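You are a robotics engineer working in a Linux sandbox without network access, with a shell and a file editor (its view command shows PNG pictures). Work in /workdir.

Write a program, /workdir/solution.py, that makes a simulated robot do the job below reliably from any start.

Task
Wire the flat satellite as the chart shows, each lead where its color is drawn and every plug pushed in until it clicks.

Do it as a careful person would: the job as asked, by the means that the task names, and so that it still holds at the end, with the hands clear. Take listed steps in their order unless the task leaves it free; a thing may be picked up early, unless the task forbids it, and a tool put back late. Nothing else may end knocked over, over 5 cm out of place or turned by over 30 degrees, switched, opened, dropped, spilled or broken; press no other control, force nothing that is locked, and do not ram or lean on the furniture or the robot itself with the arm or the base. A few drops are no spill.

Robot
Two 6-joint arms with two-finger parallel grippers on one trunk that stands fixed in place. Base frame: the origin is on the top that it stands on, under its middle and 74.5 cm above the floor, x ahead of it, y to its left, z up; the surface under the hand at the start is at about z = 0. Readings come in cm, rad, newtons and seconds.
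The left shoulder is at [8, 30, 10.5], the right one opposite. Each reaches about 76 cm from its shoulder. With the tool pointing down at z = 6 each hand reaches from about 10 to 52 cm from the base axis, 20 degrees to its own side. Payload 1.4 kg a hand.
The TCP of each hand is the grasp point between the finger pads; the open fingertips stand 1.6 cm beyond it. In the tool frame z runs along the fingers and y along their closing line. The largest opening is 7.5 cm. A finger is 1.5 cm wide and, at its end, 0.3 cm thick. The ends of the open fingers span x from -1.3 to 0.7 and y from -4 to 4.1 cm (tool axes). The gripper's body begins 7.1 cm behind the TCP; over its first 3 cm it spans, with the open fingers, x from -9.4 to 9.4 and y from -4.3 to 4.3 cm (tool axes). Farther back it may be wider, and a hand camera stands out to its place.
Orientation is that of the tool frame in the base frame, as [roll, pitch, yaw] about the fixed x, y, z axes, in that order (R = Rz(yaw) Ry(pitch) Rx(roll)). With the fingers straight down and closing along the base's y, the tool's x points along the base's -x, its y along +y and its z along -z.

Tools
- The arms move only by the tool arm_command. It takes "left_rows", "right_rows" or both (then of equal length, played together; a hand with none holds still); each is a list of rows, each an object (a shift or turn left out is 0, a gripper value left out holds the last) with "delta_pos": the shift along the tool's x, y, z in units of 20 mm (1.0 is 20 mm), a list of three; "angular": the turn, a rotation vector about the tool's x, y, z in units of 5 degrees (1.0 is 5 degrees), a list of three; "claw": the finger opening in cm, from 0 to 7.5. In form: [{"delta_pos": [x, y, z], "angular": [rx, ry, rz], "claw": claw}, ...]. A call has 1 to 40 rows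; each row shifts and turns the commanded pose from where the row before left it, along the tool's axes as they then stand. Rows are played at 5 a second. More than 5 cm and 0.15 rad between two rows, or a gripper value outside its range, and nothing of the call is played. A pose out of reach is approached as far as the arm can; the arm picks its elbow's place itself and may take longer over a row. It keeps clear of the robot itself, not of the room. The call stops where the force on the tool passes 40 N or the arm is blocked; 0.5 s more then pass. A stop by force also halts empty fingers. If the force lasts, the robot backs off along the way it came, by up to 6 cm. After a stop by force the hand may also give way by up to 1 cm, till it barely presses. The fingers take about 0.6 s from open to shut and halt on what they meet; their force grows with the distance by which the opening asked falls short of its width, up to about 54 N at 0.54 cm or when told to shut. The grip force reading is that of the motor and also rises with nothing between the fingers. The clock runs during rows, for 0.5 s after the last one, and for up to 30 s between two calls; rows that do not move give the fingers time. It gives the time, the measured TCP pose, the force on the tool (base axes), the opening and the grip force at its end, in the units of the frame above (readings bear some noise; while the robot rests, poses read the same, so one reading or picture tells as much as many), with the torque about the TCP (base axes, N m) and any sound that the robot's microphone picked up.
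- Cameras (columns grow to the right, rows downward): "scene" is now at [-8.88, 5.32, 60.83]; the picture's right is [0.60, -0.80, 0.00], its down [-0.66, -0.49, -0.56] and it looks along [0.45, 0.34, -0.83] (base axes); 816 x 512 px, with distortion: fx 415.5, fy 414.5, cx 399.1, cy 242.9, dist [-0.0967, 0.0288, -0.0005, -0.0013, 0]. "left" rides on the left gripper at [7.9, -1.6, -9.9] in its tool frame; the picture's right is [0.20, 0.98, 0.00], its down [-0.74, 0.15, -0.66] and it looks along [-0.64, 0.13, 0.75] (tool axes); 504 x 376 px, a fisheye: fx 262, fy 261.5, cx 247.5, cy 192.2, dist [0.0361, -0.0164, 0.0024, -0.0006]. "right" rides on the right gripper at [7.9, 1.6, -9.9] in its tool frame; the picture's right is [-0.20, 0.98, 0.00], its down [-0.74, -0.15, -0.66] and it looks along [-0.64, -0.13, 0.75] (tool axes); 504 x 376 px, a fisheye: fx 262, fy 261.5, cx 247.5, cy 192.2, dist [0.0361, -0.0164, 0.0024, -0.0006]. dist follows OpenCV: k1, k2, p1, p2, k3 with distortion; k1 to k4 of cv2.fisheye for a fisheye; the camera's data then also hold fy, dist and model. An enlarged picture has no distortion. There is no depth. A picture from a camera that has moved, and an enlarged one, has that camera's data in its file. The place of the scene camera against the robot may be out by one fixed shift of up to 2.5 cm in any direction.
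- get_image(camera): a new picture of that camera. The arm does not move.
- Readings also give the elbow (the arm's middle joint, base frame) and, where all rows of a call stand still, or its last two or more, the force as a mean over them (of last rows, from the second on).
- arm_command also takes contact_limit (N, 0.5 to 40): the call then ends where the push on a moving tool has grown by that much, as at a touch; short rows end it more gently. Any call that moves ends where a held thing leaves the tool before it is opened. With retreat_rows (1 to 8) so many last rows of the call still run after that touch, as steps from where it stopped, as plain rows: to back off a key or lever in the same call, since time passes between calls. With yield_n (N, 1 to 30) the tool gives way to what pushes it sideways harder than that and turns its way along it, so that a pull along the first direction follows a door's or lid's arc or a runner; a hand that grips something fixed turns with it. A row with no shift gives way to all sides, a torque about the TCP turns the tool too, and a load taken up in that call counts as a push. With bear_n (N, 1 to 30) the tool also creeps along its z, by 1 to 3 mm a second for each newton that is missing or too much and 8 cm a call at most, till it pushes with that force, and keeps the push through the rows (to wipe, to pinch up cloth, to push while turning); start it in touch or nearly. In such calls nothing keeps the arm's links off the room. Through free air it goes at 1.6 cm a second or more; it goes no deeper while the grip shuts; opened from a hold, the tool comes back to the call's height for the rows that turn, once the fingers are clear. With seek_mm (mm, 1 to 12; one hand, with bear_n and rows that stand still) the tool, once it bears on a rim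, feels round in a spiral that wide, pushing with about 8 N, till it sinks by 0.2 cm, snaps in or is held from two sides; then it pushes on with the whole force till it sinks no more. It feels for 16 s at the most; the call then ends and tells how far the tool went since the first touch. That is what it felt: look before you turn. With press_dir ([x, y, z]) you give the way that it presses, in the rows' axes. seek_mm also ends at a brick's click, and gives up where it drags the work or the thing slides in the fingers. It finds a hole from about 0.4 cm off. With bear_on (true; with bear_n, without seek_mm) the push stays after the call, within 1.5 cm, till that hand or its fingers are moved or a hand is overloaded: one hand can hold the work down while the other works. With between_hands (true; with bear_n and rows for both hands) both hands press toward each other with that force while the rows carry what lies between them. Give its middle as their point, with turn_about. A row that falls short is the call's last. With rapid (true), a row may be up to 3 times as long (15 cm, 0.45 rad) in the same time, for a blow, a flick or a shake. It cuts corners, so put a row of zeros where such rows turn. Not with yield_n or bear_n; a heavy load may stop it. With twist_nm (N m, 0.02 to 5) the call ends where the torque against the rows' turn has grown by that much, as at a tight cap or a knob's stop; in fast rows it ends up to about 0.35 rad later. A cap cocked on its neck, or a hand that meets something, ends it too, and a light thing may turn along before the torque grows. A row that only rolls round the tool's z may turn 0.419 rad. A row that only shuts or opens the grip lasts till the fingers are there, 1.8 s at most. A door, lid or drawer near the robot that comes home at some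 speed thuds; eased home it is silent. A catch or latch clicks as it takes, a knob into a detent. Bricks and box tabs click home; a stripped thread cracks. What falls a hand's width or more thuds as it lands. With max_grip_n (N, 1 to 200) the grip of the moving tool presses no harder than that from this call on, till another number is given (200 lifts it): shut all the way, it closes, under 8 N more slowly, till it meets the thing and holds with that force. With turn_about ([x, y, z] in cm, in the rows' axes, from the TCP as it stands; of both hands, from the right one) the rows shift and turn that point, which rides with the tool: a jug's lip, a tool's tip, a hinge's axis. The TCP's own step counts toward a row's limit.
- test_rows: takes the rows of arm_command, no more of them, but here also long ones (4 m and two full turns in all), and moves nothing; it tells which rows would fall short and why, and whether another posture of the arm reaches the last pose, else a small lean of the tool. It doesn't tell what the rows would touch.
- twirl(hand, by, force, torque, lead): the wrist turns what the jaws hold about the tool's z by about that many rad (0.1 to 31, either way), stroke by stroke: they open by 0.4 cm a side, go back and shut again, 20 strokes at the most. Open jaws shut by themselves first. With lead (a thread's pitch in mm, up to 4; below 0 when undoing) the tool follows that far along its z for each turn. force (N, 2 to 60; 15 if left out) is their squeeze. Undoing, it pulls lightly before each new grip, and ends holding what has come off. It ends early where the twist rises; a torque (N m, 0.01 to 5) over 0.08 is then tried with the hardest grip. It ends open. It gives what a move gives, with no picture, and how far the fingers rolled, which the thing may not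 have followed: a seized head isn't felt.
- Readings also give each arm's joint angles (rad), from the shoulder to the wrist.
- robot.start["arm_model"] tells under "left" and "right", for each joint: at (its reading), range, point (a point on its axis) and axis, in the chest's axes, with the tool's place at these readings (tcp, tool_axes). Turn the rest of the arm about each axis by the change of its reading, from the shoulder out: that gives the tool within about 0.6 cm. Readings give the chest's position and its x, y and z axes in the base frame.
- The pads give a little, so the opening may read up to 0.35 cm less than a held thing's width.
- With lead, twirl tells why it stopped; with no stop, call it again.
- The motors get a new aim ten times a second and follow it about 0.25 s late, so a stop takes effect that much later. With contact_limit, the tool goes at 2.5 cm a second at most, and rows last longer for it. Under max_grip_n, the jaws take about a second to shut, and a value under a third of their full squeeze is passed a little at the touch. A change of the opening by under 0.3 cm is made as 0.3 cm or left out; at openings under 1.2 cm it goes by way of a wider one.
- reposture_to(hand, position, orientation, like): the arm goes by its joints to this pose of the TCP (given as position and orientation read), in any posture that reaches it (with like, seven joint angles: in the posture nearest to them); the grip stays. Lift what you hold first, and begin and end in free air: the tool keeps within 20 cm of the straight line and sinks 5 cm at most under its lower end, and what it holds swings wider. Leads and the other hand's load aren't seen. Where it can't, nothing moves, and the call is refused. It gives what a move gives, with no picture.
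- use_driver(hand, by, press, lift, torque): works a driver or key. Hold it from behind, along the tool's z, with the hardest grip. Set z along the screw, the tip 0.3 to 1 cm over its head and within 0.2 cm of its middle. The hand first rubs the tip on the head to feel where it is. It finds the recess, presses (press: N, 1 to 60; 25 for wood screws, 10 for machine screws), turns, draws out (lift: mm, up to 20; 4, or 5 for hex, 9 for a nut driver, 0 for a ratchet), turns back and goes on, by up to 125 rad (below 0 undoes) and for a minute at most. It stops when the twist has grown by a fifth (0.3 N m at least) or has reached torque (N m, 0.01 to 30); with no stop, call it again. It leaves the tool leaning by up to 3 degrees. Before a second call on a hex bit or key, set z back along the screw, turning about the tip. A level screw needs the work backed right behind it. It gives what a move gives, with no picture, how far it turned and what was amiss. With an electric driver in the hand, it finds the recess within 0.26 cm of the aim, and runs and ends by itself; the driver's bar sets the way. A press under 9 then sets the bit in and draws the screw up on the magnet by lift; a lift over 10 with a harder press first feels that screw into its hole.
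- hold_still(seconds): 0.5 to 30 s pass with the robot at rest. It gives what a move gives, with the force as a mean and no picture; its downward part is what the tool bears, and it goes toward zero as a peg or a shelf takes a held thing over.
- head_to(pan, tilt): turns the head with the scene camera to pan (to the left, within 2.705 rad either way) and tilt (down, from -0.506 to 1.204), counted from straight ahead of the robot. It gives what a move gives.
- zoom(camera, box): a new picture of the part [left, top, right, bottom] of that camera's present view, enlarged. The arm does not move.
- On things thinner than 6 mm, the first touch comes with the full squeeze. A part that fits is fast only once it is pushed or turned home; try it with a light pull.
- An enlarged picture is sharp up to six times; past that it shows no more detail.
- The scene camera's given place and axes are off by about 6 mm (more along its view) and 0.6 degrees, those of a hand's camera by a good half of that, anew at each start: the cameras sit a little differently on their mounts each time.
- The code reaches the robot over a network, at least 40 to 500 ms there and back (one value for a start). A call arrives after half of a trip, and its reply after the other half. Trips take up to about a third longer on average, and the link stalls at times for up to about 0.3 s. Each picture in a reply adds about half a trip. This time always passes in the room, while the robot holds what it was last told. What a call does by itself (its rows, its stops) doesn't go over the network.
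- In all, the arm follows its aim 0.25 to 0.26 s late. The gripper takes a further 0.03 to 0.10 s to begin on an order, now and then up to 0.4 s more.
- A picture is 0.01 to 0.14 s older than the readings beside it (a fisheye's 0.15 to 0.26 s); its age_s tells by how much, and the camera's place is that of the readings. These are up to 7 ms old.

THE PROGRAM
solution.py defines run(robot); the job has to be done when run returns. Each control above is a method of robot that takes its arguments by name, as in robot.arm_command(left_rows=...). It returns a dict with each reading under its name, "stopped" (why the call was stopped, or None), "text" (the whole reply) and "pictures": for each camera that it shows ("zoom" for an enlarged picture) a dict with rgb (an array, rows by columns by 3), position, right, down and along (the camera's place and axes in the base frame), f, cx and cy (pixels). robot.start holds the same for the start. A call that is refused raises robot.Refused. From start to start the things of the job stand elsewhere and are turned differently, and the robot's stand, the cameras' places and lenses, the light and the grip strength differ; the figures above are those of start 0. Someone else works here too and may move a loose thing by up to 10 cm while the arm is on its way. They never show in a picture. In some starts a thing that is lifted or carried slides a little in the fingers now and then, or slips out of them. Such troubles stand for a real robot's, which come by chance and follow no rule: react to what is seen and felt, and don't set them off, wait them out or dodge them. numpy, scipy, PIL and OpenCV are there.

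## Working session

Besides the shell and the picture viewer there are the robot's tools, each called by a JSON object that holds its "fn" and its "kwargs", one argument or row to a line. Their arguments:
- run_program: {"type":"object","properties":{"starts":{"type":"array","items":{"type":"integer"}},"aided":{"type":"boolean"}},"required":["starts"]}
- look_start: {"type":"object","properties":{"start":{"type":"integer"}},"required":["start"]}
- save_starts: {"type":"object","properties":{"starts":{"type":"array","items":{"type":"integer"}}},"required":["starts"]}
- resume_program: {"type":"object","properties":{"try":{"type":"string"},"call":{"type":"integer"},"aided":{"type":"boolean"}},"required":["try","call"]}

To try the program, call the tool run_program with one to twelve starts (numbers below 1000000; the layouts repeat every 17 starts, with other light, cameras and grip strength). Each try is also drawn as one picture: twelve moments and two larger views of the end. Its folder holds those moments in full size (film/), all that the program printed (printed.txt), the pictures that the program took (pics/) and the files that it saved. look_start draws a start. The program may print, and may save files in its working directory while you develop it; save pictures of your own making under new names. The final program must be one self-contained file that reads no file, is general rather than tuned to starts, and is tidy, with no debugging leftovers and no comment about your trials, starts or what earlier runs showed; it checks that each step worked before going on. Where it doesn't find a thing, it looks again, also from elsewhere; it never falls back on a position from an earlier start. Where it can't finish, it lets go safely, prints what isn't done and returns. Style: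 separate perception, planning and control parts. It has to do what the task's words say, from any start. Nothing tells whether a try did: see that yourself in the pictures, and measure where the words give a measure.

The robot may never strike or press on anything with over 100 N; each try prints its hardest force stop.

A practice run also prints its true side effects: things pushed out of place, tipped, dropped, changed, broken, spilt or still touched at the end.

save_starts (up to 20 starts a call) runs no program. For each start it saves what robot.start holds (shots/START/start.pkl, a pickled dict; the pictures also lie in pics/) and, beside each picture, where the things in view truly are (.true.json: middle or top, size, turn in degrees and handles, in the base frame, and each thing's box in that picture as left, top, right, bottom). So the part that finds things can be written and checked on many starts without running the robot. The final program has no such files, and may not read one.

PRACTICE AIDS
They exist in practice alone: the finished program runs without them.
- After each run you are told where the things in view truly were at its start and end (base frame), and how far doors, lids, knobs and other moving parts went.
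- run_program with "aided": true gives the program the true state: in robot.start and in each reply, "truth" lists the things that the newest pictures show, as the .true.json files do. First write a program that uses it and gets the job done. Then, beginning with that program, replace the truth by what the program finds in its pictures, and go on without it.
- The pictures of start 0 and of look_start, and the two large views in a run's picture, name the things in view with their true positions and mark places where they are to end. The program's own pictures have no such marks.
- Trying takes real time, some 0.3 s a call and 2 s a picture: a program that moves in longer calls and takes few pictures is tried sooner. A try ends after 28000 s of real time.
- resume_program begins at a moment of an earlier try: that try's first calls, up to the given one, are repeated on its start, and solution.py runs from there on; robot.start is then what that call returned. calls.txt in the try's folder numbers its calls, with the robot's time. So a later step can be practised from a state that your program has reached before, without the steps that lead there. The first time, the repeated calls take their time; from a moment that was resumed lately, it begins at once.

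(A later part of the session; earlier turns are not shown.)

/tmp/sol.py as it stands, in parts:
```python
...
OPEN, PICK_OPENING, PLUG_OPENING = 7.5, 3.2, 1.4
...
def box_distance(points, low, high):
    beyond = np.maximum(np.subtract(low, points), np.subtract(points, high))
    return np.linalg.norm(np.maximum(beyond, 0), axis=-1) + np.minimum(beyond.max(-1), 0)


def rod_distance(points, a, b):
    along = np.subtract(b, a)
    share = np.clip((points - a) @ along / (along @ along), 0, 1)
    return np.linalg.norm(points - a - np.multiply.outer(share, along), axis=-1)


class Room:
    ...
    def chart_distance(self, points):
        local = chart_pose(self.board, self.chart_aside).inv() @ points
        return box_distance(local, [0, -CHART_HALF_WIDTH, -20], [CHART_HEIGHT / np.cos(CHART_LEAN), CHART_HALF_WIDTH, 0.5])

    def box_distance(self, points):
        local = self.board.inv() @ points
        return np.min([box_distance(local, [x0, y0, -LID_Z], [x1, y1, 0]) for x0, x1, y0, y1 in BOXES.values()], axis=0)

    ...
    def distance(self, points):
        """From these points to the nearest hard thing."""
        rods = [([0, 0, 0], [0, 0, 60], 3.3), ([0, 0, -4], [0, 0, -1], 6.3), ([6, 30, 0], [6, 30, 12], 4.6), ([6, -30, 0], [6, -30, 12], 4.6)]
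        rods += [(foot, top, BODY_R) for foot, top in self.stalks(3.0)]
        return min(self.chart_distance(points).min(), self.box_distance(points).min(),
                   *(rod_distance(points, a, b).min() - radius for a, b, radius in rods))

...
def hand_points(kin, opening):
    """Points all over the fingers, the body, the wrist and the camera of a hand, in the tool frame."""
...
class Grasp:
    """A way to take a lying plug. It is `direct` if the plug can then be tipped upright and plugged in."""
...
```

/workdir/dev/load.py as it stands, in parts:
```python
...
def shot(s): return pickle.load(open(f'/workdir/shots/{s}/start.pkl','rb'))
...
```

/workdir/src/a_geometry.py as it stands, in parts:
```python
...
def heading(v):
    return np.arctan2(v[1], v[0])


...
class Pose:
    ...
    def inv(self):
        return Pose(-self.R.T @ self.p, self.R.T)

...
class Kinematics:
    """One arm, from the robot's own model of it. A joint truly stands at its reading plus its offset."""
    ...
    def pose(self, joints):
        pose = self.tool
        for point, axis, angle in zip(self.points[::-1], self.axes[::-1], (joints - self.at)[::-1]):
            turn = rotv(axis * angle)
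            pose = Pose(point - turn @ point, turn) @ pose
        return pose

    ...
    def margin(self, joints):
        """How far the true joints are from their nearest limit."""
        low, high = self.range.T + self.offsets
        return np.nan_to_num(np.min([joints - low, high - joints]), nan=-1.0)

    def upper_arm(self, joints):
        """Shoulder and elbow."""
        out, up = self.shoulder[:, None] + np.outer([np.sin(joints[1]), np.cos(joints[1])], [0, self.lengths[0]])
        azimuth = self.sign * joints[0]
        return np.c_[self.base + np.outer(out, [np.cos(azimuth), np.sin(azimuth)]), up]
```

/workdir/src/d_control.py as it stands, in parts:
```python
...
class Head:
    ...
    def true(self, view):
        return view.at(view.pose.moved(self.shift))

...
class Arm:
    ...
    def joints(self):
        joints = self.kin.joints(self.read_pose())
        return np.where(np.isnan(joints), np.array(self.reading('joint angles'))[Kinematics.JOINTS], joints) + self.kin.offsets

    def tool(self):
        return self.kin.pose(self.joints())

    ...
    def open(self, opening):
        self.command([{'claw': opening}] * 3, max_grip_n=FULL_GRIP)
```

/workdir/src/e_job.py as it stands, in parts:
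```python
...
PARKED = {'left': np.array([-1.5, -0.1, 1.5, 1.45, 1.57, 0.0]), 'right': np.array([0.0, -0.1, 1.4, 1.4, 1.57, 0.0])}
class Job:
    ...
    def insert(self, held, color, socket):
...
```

```bash
cd /workdir && nproc && ls runs/016_start8 runs/016_start8/pics | head -80; sed -n 66,72p runs/016_start8/calls.txt | cut -c1-400; cat mont.py; cat dev/load.py
```

```text
2
runs/016_start8:
calls.txt
ck121.pkl
ck14.pkl
ck168.pkl
ck62.pkl
ck86.pkl
film
film.png
moves.pkl
pics
printed.txt
solution.py

runs/016_start8/pics:
000_left.json
000_left.png
000_right.json
000_right.png
000_scene.json
000_scene.png
005_scene.json
005_scene.png
006_zoom.json
006_zoom.png
008_scene.json
008_scene.png
009_zoom.json
009_zoom.png
012_left.json
012_left.png
014_left.json
014_left.png
017_left.json
017_left.png
019_left.json
019_left.png
022_left.json
022_left.png
033_zoom.json
033_zoom.png
054_zoom.json
054_zoom.png
057_left.json
057_left.png
058_zoom.json
058_zoom.png
060_left.json
060_left.png
061_zoom.json
061_zoom.png
065_zoom.json
065_zoom.png
081_left.json
081_left.png
084_left.json
084_left.png
094_zoom.json
094_zoom.png
111_left.json
111_left.png
113_left.json
113_left.png
122_zoom.json
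122_zoom.png
139_zoom.json
139_zoom.png
151_left.json
151_left.png
154_left.json
154_left.png
163_zoom.json
163_zoom.png
181_zoom.json
181_zoom.png
184_left.json
184_left.png
185_zoom.json
185_zoom.png
187_left.json
66 113.0 s get_image
67 114.9 s arm_command
68 116.3 s arm_command
69 118.1 s arm_command
70 119.7 s arm_command
71 121.7 s arm_command
72 123.7 s arm_command
import sys, cv2, numpy as np
def mont(files, out, cols=2, h=None, label=True):
    ims=[cv2.imread(f) if isinstance(f,str) else f for f in files]
    if h: ims=[cv2.resize(i,(int(i.shape[1]*h/i.shape[0]),h),interpolation=cv2.INTER_AREA if i.shape[0]>h else cv2.INTER_CUBIC) for i in ims]
    H=max(i.shape[0] for i in ims); W=max(i.shape[1] for i in ims)
    rows=(len(ims)+cols-1)//cols
    o=np.zeros((H*rows,W*cols,3),np.uint8)
    for k,i in enumerate(ims):
        r,c=divmod(k,cols); o[r*H:r*H+i.shape[0],c*W:c*W+i.shape[1]]=i
        if label and isinstance(files[k],str): cv2.putText(o,files[k].split('/')[-1][:-4],(c*W+3,r*H+14),0,0.5,(255,0,255),1)
    cv2.imwrite(out,o)
if __name__=='__main__':
    mont(sys.argv[4:],sys.argv[1],int(sys.argv[2]),int(sys.argv[3]) or None)
import glob,types,sys,pickle,json,time,numpy as np,cv2
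np.set_printoptions(precision=2,suppress=True,linewidth=200)
def source(): return ''.join(open(f).read() for f in sorted(glob.glob('/workdir/src/[a-y]_*.py')))
open('/tmp/sol.py','w').write(source()); sys.path.insert(0,'/tmp'); sys.path.insert(0,'/workdir')
import sol
from sol import *
def shot(s): return pickle.load(open(f'/workdir/shots/{s}/start.pkl','rb'))
def things(s,cam='scene'): return json.load(open(f'/workdir/shots/{s}/pics/000_{cam}.true.json'))['things']
```

```bash
cd /workdir && P=runs/016_start8/pics; python3 mont.py v/a.png 3 376 $P/081_left.png $P/084_left.png $P/094_zoom.png $P/113_left.png $P/122_zoom.png $P/139_zoom.png; python3 - <<'E'
import pickle,numpy as np
np.set_printoptions(precision=2,suppress=True,linewidth=200)
import sys; sys.path.insert(0,'dev')
from load import *
s=shot(8); kin=Kinematics(s['arm_model']['left'],np.array(s['chest position']))
m=pickle.load(open('runs/016_start8/moves.pkl','rb'))
for i,(side,a,q) in enumerate(m):
    if kin.pose(q).p[2]<5: print(i,kin.pose(a).p,kin.pose(q).p,np.degrees(a-q))
E
```

```text
7 [22.28 57.61  4.06] [22.37 57.61  3.83] [ 0.12 -0.95  0.78 -0.47  0.4  -0.6 ]
8 [22.01 57.63  3.41] [22.12 57.54  3.34] [ 0.1  -0.59  0.72 -0.64  0.64 -0.54]
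9 [21.64 57.74  1.35] [21.96 57.71  2.  ] [-0.16  0.75  0.76 -0.87  0.57 -0.46]
10 [21.43 57.67  0.63] [21.93 57.76  1.96] [-0.33  2.04  0.79 -0.99  0.47 -0.41]
14 [30.44 40.83  3.98] [30.61 40.73  4.38] [ 0.03  0.55  0.47 -0.47  0.57  0.11]
15 [30.44 39.94  4.07] [30.74 39.96  4.18] [0.33 0.08 0.24 0.42 0.72 0.18]
16 [30.24 39.39  4.94] [30.39 39.83  4.62] [-0.13 -0.48 -0.51  1.34 -1.54 -0.31]
17 [30.39 38.97  5.39] [30.32 39.68  4.98] [ 0.07 -0.82 -0.41  0.95 -2.31 -0.43]
42 [41.97 41.27  4.63] [41.98 41.28  4.32] [ 0.29 -0.83  0.59 -0.34  0.55 -0.46]
43 [41.89 41.31  4.06] [41.93 41.23  3.76] [ 0.11 -0.95  0.78 -0.49  0.42 -0.74]
44 [41.73 41.51  2.11] [41.92 41.68  2.57] [ 0.06 -0.05  1.14 -0.85 -0.35 -0.15]
45 [41.55 41.25  1.35] [41.93 41.59  2.51] [-0.08  0.74  1.52 -1.23 -1.03  0.34]
49 [30.54 40.24  4.44] [30.75 40.23  4.86] [ 0.17  0.67  0.32 -0.08  0.59  0.28]
50 [30.43 39.42  4.67] [30.83 39.51  4.64] [ 0.28 -0.7   0.62  0.33  0.62  0.15]
51 [30.21 39.31  4.9 ] [30.64 39.36  4.85] [ 0.06 -0.66  0.51  0.51  0.48  0.25]
60 [32.92 40.33  3.43] [33.14 40.38  3.81] [-0.08  0.34  0.63 -0.38 -0.06 -0.18]
61 [32.57 40.18  1.53] [32.83 40.26  2.4 ] [-0.    0.7   1.27 -1.39  0.05 -0.1 ]
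62 [32.55 40.16  1.04] [32.9  40.25  2.35] [-0.06  1.06  1.88 -2.18  0.05 -0.04]
66 [30.31 40.19  4.3 ] [30.62 40.14  4.68] [ 0.3   0.36  0.53 -0.08  1.05  0.54]
67 [30.31 39.38  4.41] [30.57 39.41  4.47] [0.2  0.07 0.08 0.54 0.56 0.41]
68 [30.34 38.73  5.29] [30.45 39.27  4.76] [ 0.49 -0.8  -0.5   1.51 -0.81  0.15]
84 [36.96 41.36  4.48] [36.89 41.4   4.78] [-0.    0.72 -0.29  0.04 -0.15  0.3 ]
85 [36.89 41.21  3.31] [36.95 41.42  3.79] [ 0.11  0.58  0.44 -0.36 -0.21  0.56]
86 [36.76 41.04  3.12] [36.75 41.26  3.44] [ 0.12  0.53  0.11 -0.08 -0.28  0.68]
87 [36.53 40.81  1.38] [36.68 41.07  2.11] [ 0.1   0.73  0.85 -0.81 -0.27  0.57]
91 [30.5  40.41  4.14] [30.53 40.54  4.55] [ 0.09  0.44  0.52 -0.58 -0.18  0.18]
92 [30.55 39.57  4.27] [30.84 39.77  4.34] [ 0.37 -0.21  0.37  0.41  0.32  0.38]
93 [30.33 39.04  5.1 ] [30.55 39.63  4.74] [ 0.4  -0.56 -0.37  1.56 -1.    0.09]
```

View /workdir/v/a.png

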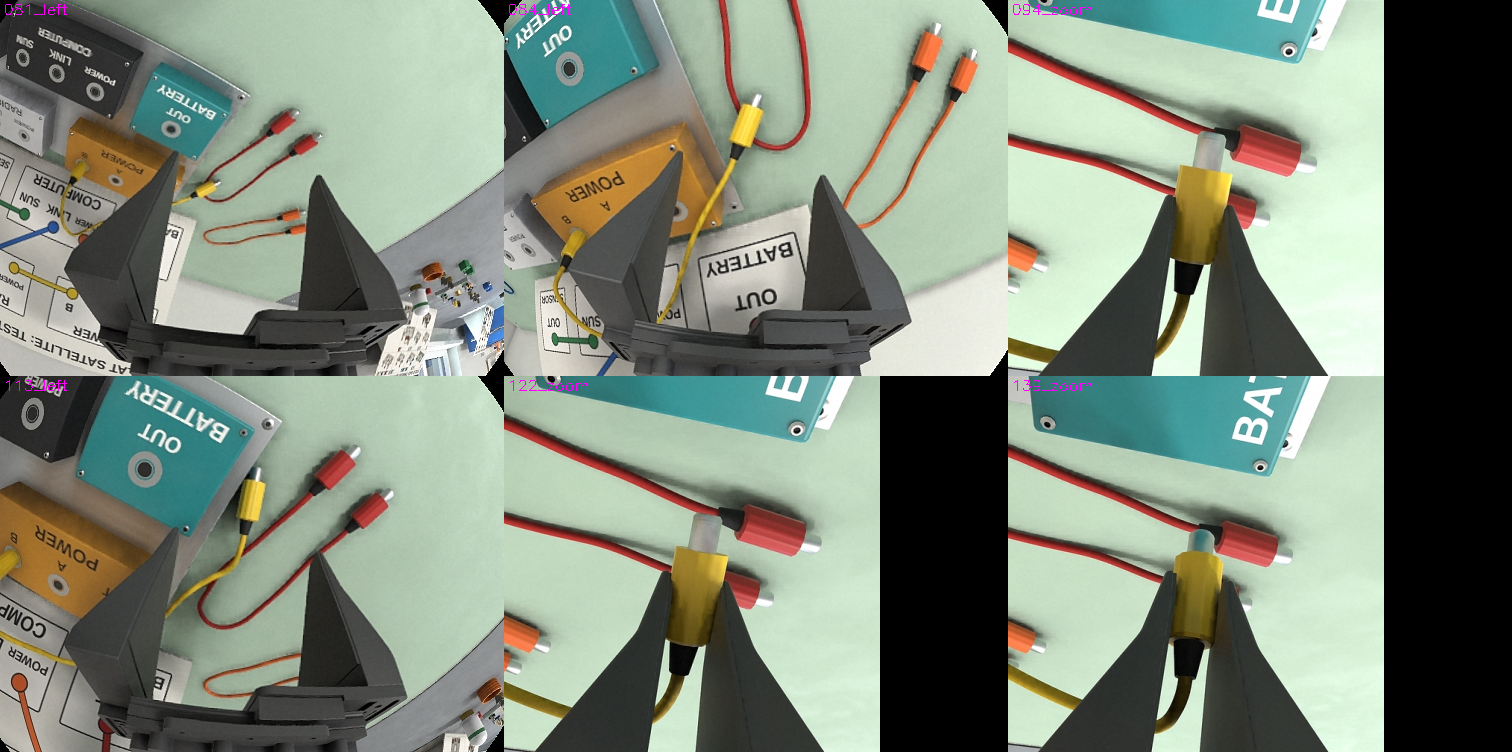

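```bash
cd /workdir && python3 - <<'E'
import json
d=json.load(open('shots/8/pics/000_scene.true.json'))
print([k for k in d])
for t in d['things']: print({k:v for k,v in t.items() if k not in('box',)})
E
tail -30 runs/016_start4/printed.txt | cut -c1-220
```

```text
['time_s', 'things']
{'name': 'red lead', 'centre': [37.7, 44.2, 0.3], 'corners': [[43.3, 41.7, 0.2], [44.1, 44.7, 0.2], [30.3, 47.5, 0.8], [29.7, 43.4, 0.8]], 'top_z': 0.8}
{'name': 'red plug', 'centre': [28.3, 47.9, 0.8], 'size': [1.5, 1.5, 4.6], 'yaw': -99.0, 'tilt': 90, 'foot_top_z': [0.0, 1.5]}
{'name': 'red plug', 'centre': [27.6, 43.7, 0.8], 'size': [1.5, 1.5, 4.6], 'yaw': -99.0, 'tilt': 90, 'foot_top_z': [0.0, 1.5]}
{'name': 'orange lead', 'centre': [49.1, 52.0, 0.3], 'corners': [[53.3, 47.2, 0.2], [55.1, 50.0, 0.2], [43.6, 57.9, 0.8], [41.4, 54.3, 0.8]], 'top_z': 0.8}
{'name': 'orange plug', 'centre': [41.8, 59.0, 0.8], 'size': [1.5, 1.5, 4.6], 'yaw': -121.0, 'tilt': 90, 'foot_top_z': [0.0, 1.5]}
{'name': 'orange plug', 'centre': [39.6, 55.4, 0.8], 'size': [1.5, 1.5, 4.6], 'yaw': -121.0, 'tilt': 90, 'foot_top_z': [0.0, 1.5]}
{'name': 'yellow lead', 'centre': [31.3, 58.6, 0.3], 'corners': [[37.1, 56.0, 0.2], [37.5, 59.2, 0.2], [23.8, 61.6, 0.8], [23.3, 57.4, 0.8]], 'top_z': 0.8}
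{'name': 'yellow plug', 'centre': [21.7, 61.8, 0.8], 'size': [1.5, 1.5, 4.6], 'yaw': -96.0, 'tilt': 90, 'foot_top_z': [0.0, 1.5]}
{'name': 'yellow plug', 'centre': [21.2, 57.6, 0.8], 'size': [1.5, 1.5, 4.6], 'yaw': -96.0, 'tilt': 90, 'foot_top_z': [0.0, 1.5]}
{'name': 'blue lead', 'centre': [49.8, -13.7, 0.3], 'corners': [[42.3, -16.6, 0.8], [56.1, -14.5, 0.2], [55.6, -11.3, 0.2], [41.8, -12.4, 0.8]], 'top_z': 0.8}
{'name': 'blue plug', 'centre': [39.8, -12.6, 0.8], 'size': [1.5, 1.5, 4.6], 'yaw': -84.0, 'tilt': 90, 'foot_top_z': [0.0, 1.5]}
{'name': 'blue plug', 'centre': [40.2, -16.8, 0.8], 'size': [1.5, 1.5, 4.6], 'yaw': -84.0, 'tilt': 90, 'foot_top_z': [0.0, 1.5]}
{'name': 'green lead', 'centre': [27.4, -2.9, 0.3], 'corners': [[33.3, -5.3, 0.2], [33.9, -1.7, 0.2], [19.7, -0.2, 0.8], [19.4, -4.4, 0.8]], 'top_z': 0.8}
{'name': 'green plug', 'centre': [17.6, 0.0, 0.8], 'size': [1.5, 1.5, 4.6], 'yaw': -94.0, 'tilt': 90, 'foot_top_z': [0.0, 1.5]}
{'name': 'green plug', 'centre': [17.3, -4.2, 0.8], 'size': [1.5, 1.5, 4.6], 'yaw': -94.0, 'tilt': 90, 'foot_top_z': [0.0, 1.5]}
{'name': 'heater collar', 'centre': [35.5, 103.0, 1.4], 'size': [5.6, 5.6, 2.8], 'yaw': -90.0, 'tilt': 0, 'foot_top_z': [0.0, 2.8]}
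124s #84  tip err [0.12 0.21 0.07] lag [ 0.9 -0.3  0.1  0.7  0.5  1.1] w 1.46
127s #86  tip err [-0.03  0.45  0.11] lag [ 0.2  0.6 -1.   3.1 -2.4  0. ] w 1.46
130s #88  tip err [-0.14  0.39  0.17] lag [ 0.7 -0.1 -0.3  3.8 -4.6  0.9] w 1.46
132s #90  tip err [-0.13  0.36  0.13] lag [ 0.9  0.5 -0.3  4.7 -6.3  0.8] w 1.46
137s #94  tip err [-0.1   0.12  0.09] lag [ 1.   0.6  0.1  5.  -4.9  0.7] w 1.46
142s #98 held [-0.43 -0.01  1.5 ] th 32.0 [0.86 0.67 0.8 ] w 1.38 at [13.98 39.77  7.98] tilt 14 TRUE [15.5, 39.4, 8.1] yaw -123 tilt 15
149s #103  tip err [0.27 0.42 0.15] lag [-0.2  0.   0.2  2.  -1.9 -0.3] w 1.46
154s #107  tip err [0.03 0.53 0.01] lag [ 1.2  0.7 -0.4  6.2 -6.3  0.8] w 1.46
159s #111 held [-0.45 -0.    1.49] th 30.3 [0.79 0.54 0.8 ] w 1.38 at [13.91 40.48  7.77] tilt 10 TRUE [15.4, 40.1, 7.8] yaw -123 tilt 11
168s #117  tip err [0.16 0.76 0.1 ] lag [ 0.7  0.5 -0.4  5.1 -5.7  0.5] w 1.46
173s #121  tip err [0.11 0.71 0.05] lag [ 1.8 -0.2 -0.5  6.3 -7.2  1.4] w 1.46
178s #125 held [-0.49 -0.01  1.54] th 28.8 [0.89 0.48 0.8 ] w 1.38 at [14.06 40.93  7.7 ] tilt 8 TRUE [15.6, 40.5, 7.8] yaw -123 tilt 9
186s #131  tip err [0.13 0.77 0.14] lag [ 2.   0.6 -0.7  6.2 -6.3  1.5] w 1.46
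191s #135  tip err [0.18 0.85 0.07] lag [ 2.4  1.1 -1.6  6.7 -7.5  1.9] w 1.46
196s #139 held [-0.57  0.01  1.56] th 26.4 [0.89 0.44 0.8 ] w 1.38 at [13.73 41.3   7.89] tilt 5 TRUE [15.3, 40.9, 7.9] yaw -122 tilt 5
202s #141 sight 41 [0.04 0.02 0.02] [-0.42 -0.02  0.29]
202s #141 offsets [ 0.18 -0.02  0.58  3.07  0.98  0.8 ] [17.06 19.63  3.6 ]
202s #142 held [-0.49  0.05  1.4 ] th 25.1 [0.87 0.44 1.  ] w 1.38 at [28.88 17.44  6.73] tilt 4 TRUE [30.3, 17.3, 6.7] yaw -232 tilt 5
204s #144 sight 37 [-0.03 -0.02 -0.02] [-0.22  0.    0.22]
204s #145 held [-0.52  0.04  1.43] th 25.1 [1.   0.34 1.  ] w 1.38 at [29.01 17.24  5.9 ] tilt 3 TRUE [30.4, 17.1, 5.9] yaw -232 tilt 4
208s #146 aim [ 0.04  0.18 -0.28]
210s #147 aim [ 0.03 -0.05 -0.29]
210s #147 before push  TRUE [30.1, 15.3, 5.9] yaw -232 tilt 2
212s #149  push [ 0.03 -0.05 -0.21] F [-0.6, 0.7, 6.1] 
214s #150  push [ 0.03 -0.02 -0.42] F [-0.9, 0.8, 9.3] 
215s #151  push [ 0.04  0.02 -0.58] F [-0.9, 0.5, 13.0] 
217s #152  push [ 0.02  0.02 -1.03] F [-3.7, 1.5, 11.7] snap
yellow plug clicked into RADIO POWER
221s #155 ========= blue RADIO LINK real 505
END seated 2 real 505
```

```bash
cd /workdir && for s in 4 1 10; do echo "--- $s"; grep "tip err\| held \[\|down err\|====" runs/016_start$s/printed.txt | head -32 | cut -c1-150; done
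```

```text
--- 4
19s #14 ========= yellow POWER B real 33
34s #22 down err [0.18 0.07 0.51] held [ 0.41 -0.09  1.55] F [4.0, -1.5, 12.2]
43s #26 held [0.92 0.01 1.17] th 85.2 [0.97 0.66 1.  ] w 1.36 at [13.89 40.44  6.83] tilt 63 TRUE [15.4, 40.2, 6.9] yaw -90 tilt 61
49s #30  tip err [0.31 0.1  0.05] lag [-0.  -0.4  0.6  0.2  0.1 -0. ] w 1.44
52s #32  tip err [-0.04  0.3   0.08] lag [-0.3  0.4 -0.6  2.3 -2.6 -0.5] w 1.44
53s #33  tip err [-0.04  0.12  0.05] lag [-0.2  0.6 -0.6  2.5 -2.9  0.1] w 1.46
54s #34  tip err [ 0.05 -0.27 -0.04] lag [-0.6  0.7 -0.7  2.1 -2.3 -0.2] w 1.46
56s #35  tip err [-0.01 -0.09 -0.06] lag [-0.3  0.2 -0.6  2.  -2.  -0.4] w 1.46
60s #39 held [ 0.05 -0.01  1.93] th 14.2 [1.  0.6 1. ] w 1.38 at [13.99 39.54  8.12] tilt 4 TRUE [15.5, 39.2, 8.2] yaw -79 tilt 3
64s #42 held [-0.    0.02  1.94] th 14.1 [1.   0.42 0.95] w 1.38 at [28.45 25.31  8.06] tilt 0 TRUE [29.8, 25.2, 8.1] yaw -177 tilt 0
67s #45 held [0.05 0.02 1.84] th 13.7 [1.   0.57 0.78] w 1.38 at [28.36 25.1   6.61] tilt 0 TRUE [29.8, 25.0, 6.6] yaw -179 tilt 1
78s #55 held [0.04 0.03 1.89] th 14.2 [0.99 0.5  0.52] w 1.38 at [28.31 25.21  7.05] tilt 1 TRUE [29.7, 25.0, 7.1] yaw -178 tilt 2
81s #58 held [0.09 0.01 1.79] th 13.7 [0.97 0.54 0.53] w 1.38 at [28.53 25.16  6.59] tilt 0 TRUE [30.1, 25.0, 6.6] yaw -178 tilt 1
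97s #68 ========= yellow RADIO POWER real 210
107s #75 down err [-0.06  0.23 -0.01] held [ 0.15 -0.15  0.91] F [-1.3, 2.2, 2.7]
117s #79 held [0.22 0.04 1.21] th 76.2 [0.98 0.51 0.8 ] w 1.38 at [13.96 41.23  6.49] tilt 47 TRUE [15.5, 40.7, 6.6] yaw -119 tilt 42
124s #84  tip err [0.12 0.21 0.07] lag [ 0.9 -0.3  0.1  0.7  0.5  1.1] w 1.46
127s #86  tip err [-0.03  0.45  0.11] lag [ 0.2  0.6 -1.   3.1 -2.4  0. ] w 1.46
130s #88  tip err [-0.14  0.39  0.17] lag [ 0.7 -0.1 -0.3  3.8 -4.6  0.9] w 1.46
132s #90  tip err [-0.13  0.36  0.13] lag [ 0.9  0.5 -0.3  4.7 -6.3  0.8] w 1.46
137s #94  tip err [-0.1   0.12  0.09] lag [ 1.   0.6  0.1  5.  -4.9  0.7] w 1.46
142s #98 held [-0.43 -0.01  1.5 ] th 32.0 [0.86 0.67 0.8 ] w 1.38 at [13.98 39.77  7.98] tilt 14 TRUE [15.5, 39.4, 8.1] yaw -123 tilt 15
149s #103  tip err [0.27 0.42 0.15] lag [-0.2  0.   0.2  2.  -1.9 -0.3] w 1.46
154s #107  tip err [0.03 0.53 0.01] lag [ 1.2  0.7 -0.4  6.2 -6.3  0.8] w 1.46
159s #111 held [-0.45 -0.    1.49] th 30.3 [0.79 0.54 0.8 ] w 1.38 at [13.91 40.48  7.77] tilt 10 TRUE [15.4, 40.1, 7.8] yaw -123 tilt 11
168s #117  tip err [0.16 0.76 0.1 ] lag [ 0.7  0.5 -0.4  5.1 -5.7  0.5] w 1.46
173s #121  tip err [0.11 0.71 0.05] lag [ 1.8 -0.2 -0.5  6.3 -7.2  1.4] w 1.46
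178s #125 held [-0.49 -0.01  1.54] th 28.8 [0.89 0.48 0.8 ] w 1.38 at [14.06 40.93  7.7 ] tilt 8 TRUE [15.6, 40.5, 7.8] yaw -123 tilt 9
186s #131  tip err [0.13 0.77 0.14] lag [ 2.   0.6 -0.7  6.2 -6.3  1.5] w 1.46
191s #135  tip err [0.18 0.85 0.07] lag [ 2.4  1.1 -1.6  6.7 -7.5  1.9] w 1.46
196s #139 held [-0.57  0.01  1.56] th 26.4 [0.89 0.44 0.8 ] w 1.38 at [13.73 41.3   7.89] tilt 5 TRUE [15.3, 40.9, 7.9] yaw -122 tilt 5
202s #142 held [-0.49  0.05  1.4 ] th 25.1 [0.87 0.44 1.  ] w 1.38 at [28.88 17.44  6.73] tilt 4 TRUE [30.3, 17.3, 6.7] yaw -232 tilt 5
--- 1
20s #14 ========= yellow POWER B real 32
39s #24 down err [0.15 0.08 0.31] held [ 0.42 -0.11  1.34] F [6.6, 3.8, 8.7]
48s #28 held [ 0.66 -0.02  1.32] th 84.3 [1.   0.56 0.86] w 1.36 at [32.39 40.46  6.91] tilt 61 TRUE [30.5, 40.5, 7.1] yaw -92 tilt 56
53s #32  tip err [ 0.21  0.15 -0.03] lag [0.5 0.4 0.3 0.2 0.8 0.7] w 1.45
56s #34  tip err [-0.09  0.28 -0.06] lag [-0.1 -0.2 -0.7  1.4 -2.7 -0. ] w 1.45
58s #35  tip err [-0.05  0.19 -0.03] lag [ 0.2 -0.5 -0.4  1.2 -2.8 -0. ] w 1.45
60s #36  tip err [-0.08 -0.24 -0.02] lag [ 0.3 -0.5 -0.4  0.8 -2.  -0.1] w 1.45
63s #39  tip err [-0.04 -0.12  0.05] lag [-0.1 -0.3 -0.4  0.3 -1.1 -0.1] w 1.45
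68s #43 held [-0.19 -0.04  2.12] th 18.1 [1.   0.54 1.  ] w 1.36 at [32.44 39.27  7.78] tilt 1 TRUE [30.6, 39.2, 8.0] yaw -101 tilt 1
72s #46 held [-0.15  0.04  1.93] th 17.6 [1.   0.45 1.  ] w 1.36 at [46.91 24.92  8.65] tilt 1 TRUE [44.9, 25.2, 8.6] yaw -189 tilt 1
75s #49 held [-0.1   0.06  1.9 ] th 17.3 [1.   0.37 1.  ] w 1.36 at [46.98 24.71  7.07] tilt 0 TRUE [45.0, 25.0, 7.0] yaw -191 tilt 1
92s #60 ========= yellow RADIO POWER real 183
95s #62 ========= yellow RADIO POWER real 187
96s #64 ========= yellow RADIO POWER real 190
98s #66 ========= yellow RADIO POWER real 193
99s #68 ========= blue RADIO LINK real 195
99s #68 ========= blue RADIO LINK real 195
99s #68 ========= blue RADIO LINK real 195
99s #68 ========= blue RADIO LINK real 195
99s #68 ========= blue COMPUTER LINK real 195
99s #68 ========= blue COMPUTER LINK real 195
99s #68 ========= blue COMPUTER LINK real 196
99s #68 ========= blue COMPUTER LINK real 196
99s #68 ========= orange POWER A real 196
110s #76 down err [ 0.3  -0.07  0.3 ] held [ 0.6  -0.04  1.37] F [7.8, 0.7, 7.9]
119s #80 held [ 0.8  -0.03  1.25] th 85.5 [1.   0.57 0.88] w 1.36 at [32.59 40.5   6.97] tilt 62 TRUE [30.7, 40.6, 7.2] yaw -93 tilt 57
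126s #85  tip err [ 0.03  0.07 -0.21] lag [ 0.3  0.1 -0.1  0.7  0.5  0.5] w 1.44
129s #87  tip err [-0.11  0.19 -0.05] lag [-0.  -0.7 -0.6  1.1 -2.5  0.2] w 1.45
130s #88  tip err [-0.06  0.24  0.02] lag [ 0.1 -0.6 -0.8  1.3 -3.2 -0.1] w 1.45
132s #89  tip err [-0.02 -0.02  0.14] lag [ 0.3 -0.4 -0.6  1.1 -2.8  0.4] w 1.45
133s #90  tip err [-0.01 -0.06  0.11] lag [ 0.2 -0.  -0.7  1.1 -2.7  0.5] w 1.45
138s #94 held [ 0.01 -0.03  1.91] th 17.6 [1.   0.54 1.  ] w 1.36 at [32.44 39.01  7.96] tilt 1 TRUE [30.6, 39.0, 8.1] yaw -101 tilt 1
--- 10
22s #14 ========= yellow POWER B real 33
38s #24 down err [0.29 0.14 0.64] held [ 0.5  -0.24  1.68] F [0.0, -0.5, 6.0]
47s #28 held [ 0.54 -0.04  1.15] th 86.0 [0.97 0.59 0.4 ] w 1.36 at [29.54 40.72  7.46] tilt 61 TRUE [30.2, 40.8, 7.6] yaw -95 tilt 57
53s #32  tip err [ 0.13  0.16 -0.22] lag [ 0.5 -0.5  0.5  0.4  0.3  0.6] w 1.45
56s #34  tip err [-0.21  0.28 -0.05] lag [ 0.2 -0.6 -0.7  1.3 -3.  -0. ] w 1.45
58s #35  tip err [-0.09  0.26  0.08] lag [ 0.2 -0.5 -0.7  1.3 -3.9 -0. ] w 1.45
59s #36  tip err [-0.03 -0.26  0.17] lag [ 0.3 -0.2 -0.5  0.8 -3.   0. ] w 1.45
64s #40  tip err [ 0.01 -0.18 -0.03] lag [ 0.1  0.3 -0.3  0.  -0.6  0.3] w 1.45
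69s #44 held [-0.38 -0.03  2.06] th 17.9 [1.   0.58 1.  ] w 1.36 at [29.58 39.53  7.63] tilt 1 TRUE [30.3, 39.3, 7.9] yaw -101 tilt 1
73s #47 held [-0.31  0.03  1.98] th 18.4 [1.   0.39 1.  ] w 1.36 at [44.35 24.93  8.61] tilt 0 TRUE [44.8, 25.2, 8.8] yaw -189 tilt 1
76s #50 held [-0.15  0.    1.72] th 16.1 [1.   0.42 0.96] w 1.36 at [44.31 24.74  7.23] tilt 3 TRUE [45.0, 25.0, 7.2] yaw -191 tilt 2
95s #61 ========= yellow RADIO POWER real 178
107s #69 down err [ 0.    0.12 -0.14] held [ 0.25 -0.1   0.76] F [-0.9, -0.6, 0.9]
116s #73 held [0.12 0.01 0.79] th 77.7 [0.94 0.55 0.8 ] w 1.36 at [29.8  40.82  7.06] tilt 48 TRUE [30.5, 40.8, 7.2] yaw -123 tilt 44
124s #78  tip err [ 0.03  0.19 -0.08] lag [0.4 0.  0.2 0.1 0.3 0.6] w 1.45
127s #80  tip err [-0.1   0.35 -0.16] lag [ 0.6 -0.6 -0.7  1.5 -2.1  0.2] w 1.45
130s #82  tip err [-0.02  0.34  0.21] lag [ 0.8 -0.4 -0.2  1.3 -4.6  0.2] w 1.45
133s #84  tip err [-0.08  0.39  0.11] lag [ 1.2  0.3 -0.6  2.1 -6.2  0.7] w 1.45
138s #87 ========= yellow RADIO POWER real 258
152s #96 down err [0.23 0.14 0.6 ] held [ 0.51 -0.02  1.65] F [5.7, 1.2, 12.9]
160s #100 held [ 0.3  -0.01  1.86] th 84.2 [0.94 0.62 0.8 ] w 1.36 at [29.72 41.06  6.64] tilt 58 TRUE [30.4, 41.0, 6.8] yaw -130 tilt 55
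166s #104  tip err [ 0.22  0.2  -0.14] lag [ 0.3 -0.4  0.6  0.5  0.1  0.4] w 1.45
169s #106  tip err [-0.2  -0.06  0.08] lag [-0.1 -0.6 -0.4  1.  -2.  -0.5] w 1.45
171s #107  tip err [-0.14 -0.16 -0.02] lag [-0.3 -0.5 -0.4  0.7 -1.9 -0.6] w 1.45
172s #108  tip err [-0.05  0.19  0.05] lag [-0.2 -0.5 -0.3  0.6 -2.4 -0.4] w 1.45
176s #111  tip err [0.02 0.1  0.08] lag [ 0.5 -0.1 -0.4  1.2 -3.1  0. ] w 1.45
181s #115 held [-0.33 -0.02  2.5 ] th 36.4 [0.95 0.64 0.8 ] w 1.36 at [29.72 39.32  7.8 ] tilt 19 TRUE [30.4, 39.2, 7.9] yaw -145 tilt 18
189s #120  tip err [ 0.08  0.45 -0.  ] lag [ 0.8 -0.5  0.5  1.3 -2.1  0.3] w 1.45
192s #122  tip err [-0.02  0.05 -0.01] lag [ 0.6 -0.6  0.2  1.8 -3.7 -0.1] w 1.45
197s #125 ========= yellow RADIO POWER real 363
210s #134 down err [0.2  0.09 0.23] held [0.52 0.01 1.27] F [5.8, 3.9, 10.0]
218s #138 held [ 0.39 -0.05  1.37] th 82.9 [0.97 0.58 0.6 ] w 1.36 at [30.07 40.91  7.1 ] tilt 56 TRUE [30.7, 41.0, 7.3] yaw -150 tilt 52
```

```bash
cd /workdir && cat > dev/ck.py <<'E'
from load import *
def _unpack(o, link=None):
    if isinstance(o, tuple) and o and isinstance(o[0], str) and o[0] == '@link': return link
    if isinstance(o, tuple) and o and isinstance(o[0], str) and o[0] == '@obj':
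        x = object.__new__(getattr(sol,o[1])); x.__dict__.update(_unpack(o[2], link)); return x
    if isinstance(o, dict): return {k: _unpack(v, link) for k, v in o.items()}
    if isinstance(o, (list, tuple)): return type(o)(_unpack(v, link) for v in o)
    return o
def ck(run, call):
    state, calls, old = pickle.load(open(glob.glob(f'/workdir/runs/{run}')[0]+f'/ck{call}.pkl','rb'))
    link=object.__new__(Link); link.readings=old
    return _unpack(state, link)
def pic(run, name):
    f=f'/workdir/runs/{run}/pics/{name}'; d=json.load(open(f+'.json')); d['rgb']=cv2.imread(f+'.png')[...,::-1].copy(); return d
E
cd dev && python3 - <<'E'
from ck import *
j=ck('016_start1',62); a=j.left; k=a.kin
print(j.room.board.p, np.degrees(heading(j.room.board.R[:,0])), j.room.chart_aside, k.range.T, k.offsets)
P=hand_points(k,OPEN)
for q in (a.joints(),PARKED['left']):
    pts=k.pose(q)@P
    print(q,k.pose(q).p,k.margin(q),j.room.distance(pts),rod_distance(pts,*k.upper_arm(q)).min()-3.6)
plug=j.loose['yellow'][0]; print(j.room.board.inv()@plug.p)
for lean in (-0.35,-0.2,0,0.15):
    g=Grasp(plug,True,lean,0,0); q=k.joints(g.tool()); pts=g.tool()@hand_points(k,PICK_OPENING)
    print(lean,q,k.margin(q),j.room.chart_distance(pts).min(),j.room.box_distance(pts).min())
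E
cat ../runs/016_start1/pics/000_left.json; ls ../runs/016_start1/pics | tail -50 | tr '\n' ' '
```

```text
[35.41 19.19  3.6 ] -0.28444847707107723 -4.2 [[-2.58 -1.54  0.03 -1.54  0.03 -2.06]
 [ 3.02  2.06  3.05  1.54  3.11  2.06]] [-0.   -0.   -0.01 -0.07 -0.    0.08]
[-0.36 -0.02  1.65  1.36  1.58  0.01] [29.81 39.14 16.84] 0.10931602210051694 11.54699886332619 8.055460745419547
[-1.5  -0.1   1.5   1.45  1.57  0.  ] [ 7.8  55.14 22.55] 0.01994676235546633 16.176075679109097 8.02282351679048
[ 6.75 20.36 -2.96]
-0.35 [-0.17  1.03  0.84  1.61  1.68 -0.29] -0.13848432689207613 -0.3608847831563011 -1.3883751287645816
-0.2 [-0.19  0.84  1.13  1.36  1.63 -0.32] 0.10535772419453648 0.9686943926422984 -0.6748946872564296
0 [-0.21  0.63  1.44  1.08  1.57 -0.35] 0.39284674238341255 2.9341421402073493 -0.6302860954027203
0.15 [-0.24  0.49  1.64  0.88  1.52 -0.37] 0.5928627385957403 4.602641580746166 -0.5886187979715594
{"position": [0.89, 62.27, 22.64], "right": [-0.2075, 0.9781, 0.0117], "down": [0.7418, 0.1495, 0.6538], "along": [0.6378, 0.1443, -0.7566], "f": 262.0, "cx": 247.5, "cy": 192.2, "fy": 261.5, "dist": [0.0361, -0.0164, 0.0024, -0.0006], "model": "fisheye", "age_s": 0.243}014_left.json 014_left.png 016_left.json 016_left.png 019_left.json 019_left.png 021_left.json 021_left.png 024_left.json 024_left.png 034_zoom.json 034_zoom.png 052_zoom.json 052_zoom.png 055_left.json 055_left.png 056_zoom.json 056_zoom.png 058_left.json 058_left.png 059_zoom.json 059_zoom.png 062_zoom.json 062_zoom.png 075_left.json 075_left.png 078_left.json 078_left.png 080_left.json 080_left.png 082_left.json 082_left.png 085_left.json 085_left.png 087_left.json 087_left.png 097_zoom.json 097_zoom.png 114_zoom.json 114_zoom.png 117_left.json 117_left.png 118_zoom.json 118_zoom.png 120_left.json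 120_left.png 121_zoom.json 121_zoom.png 127_zoom.json 127_zoom.png 
```

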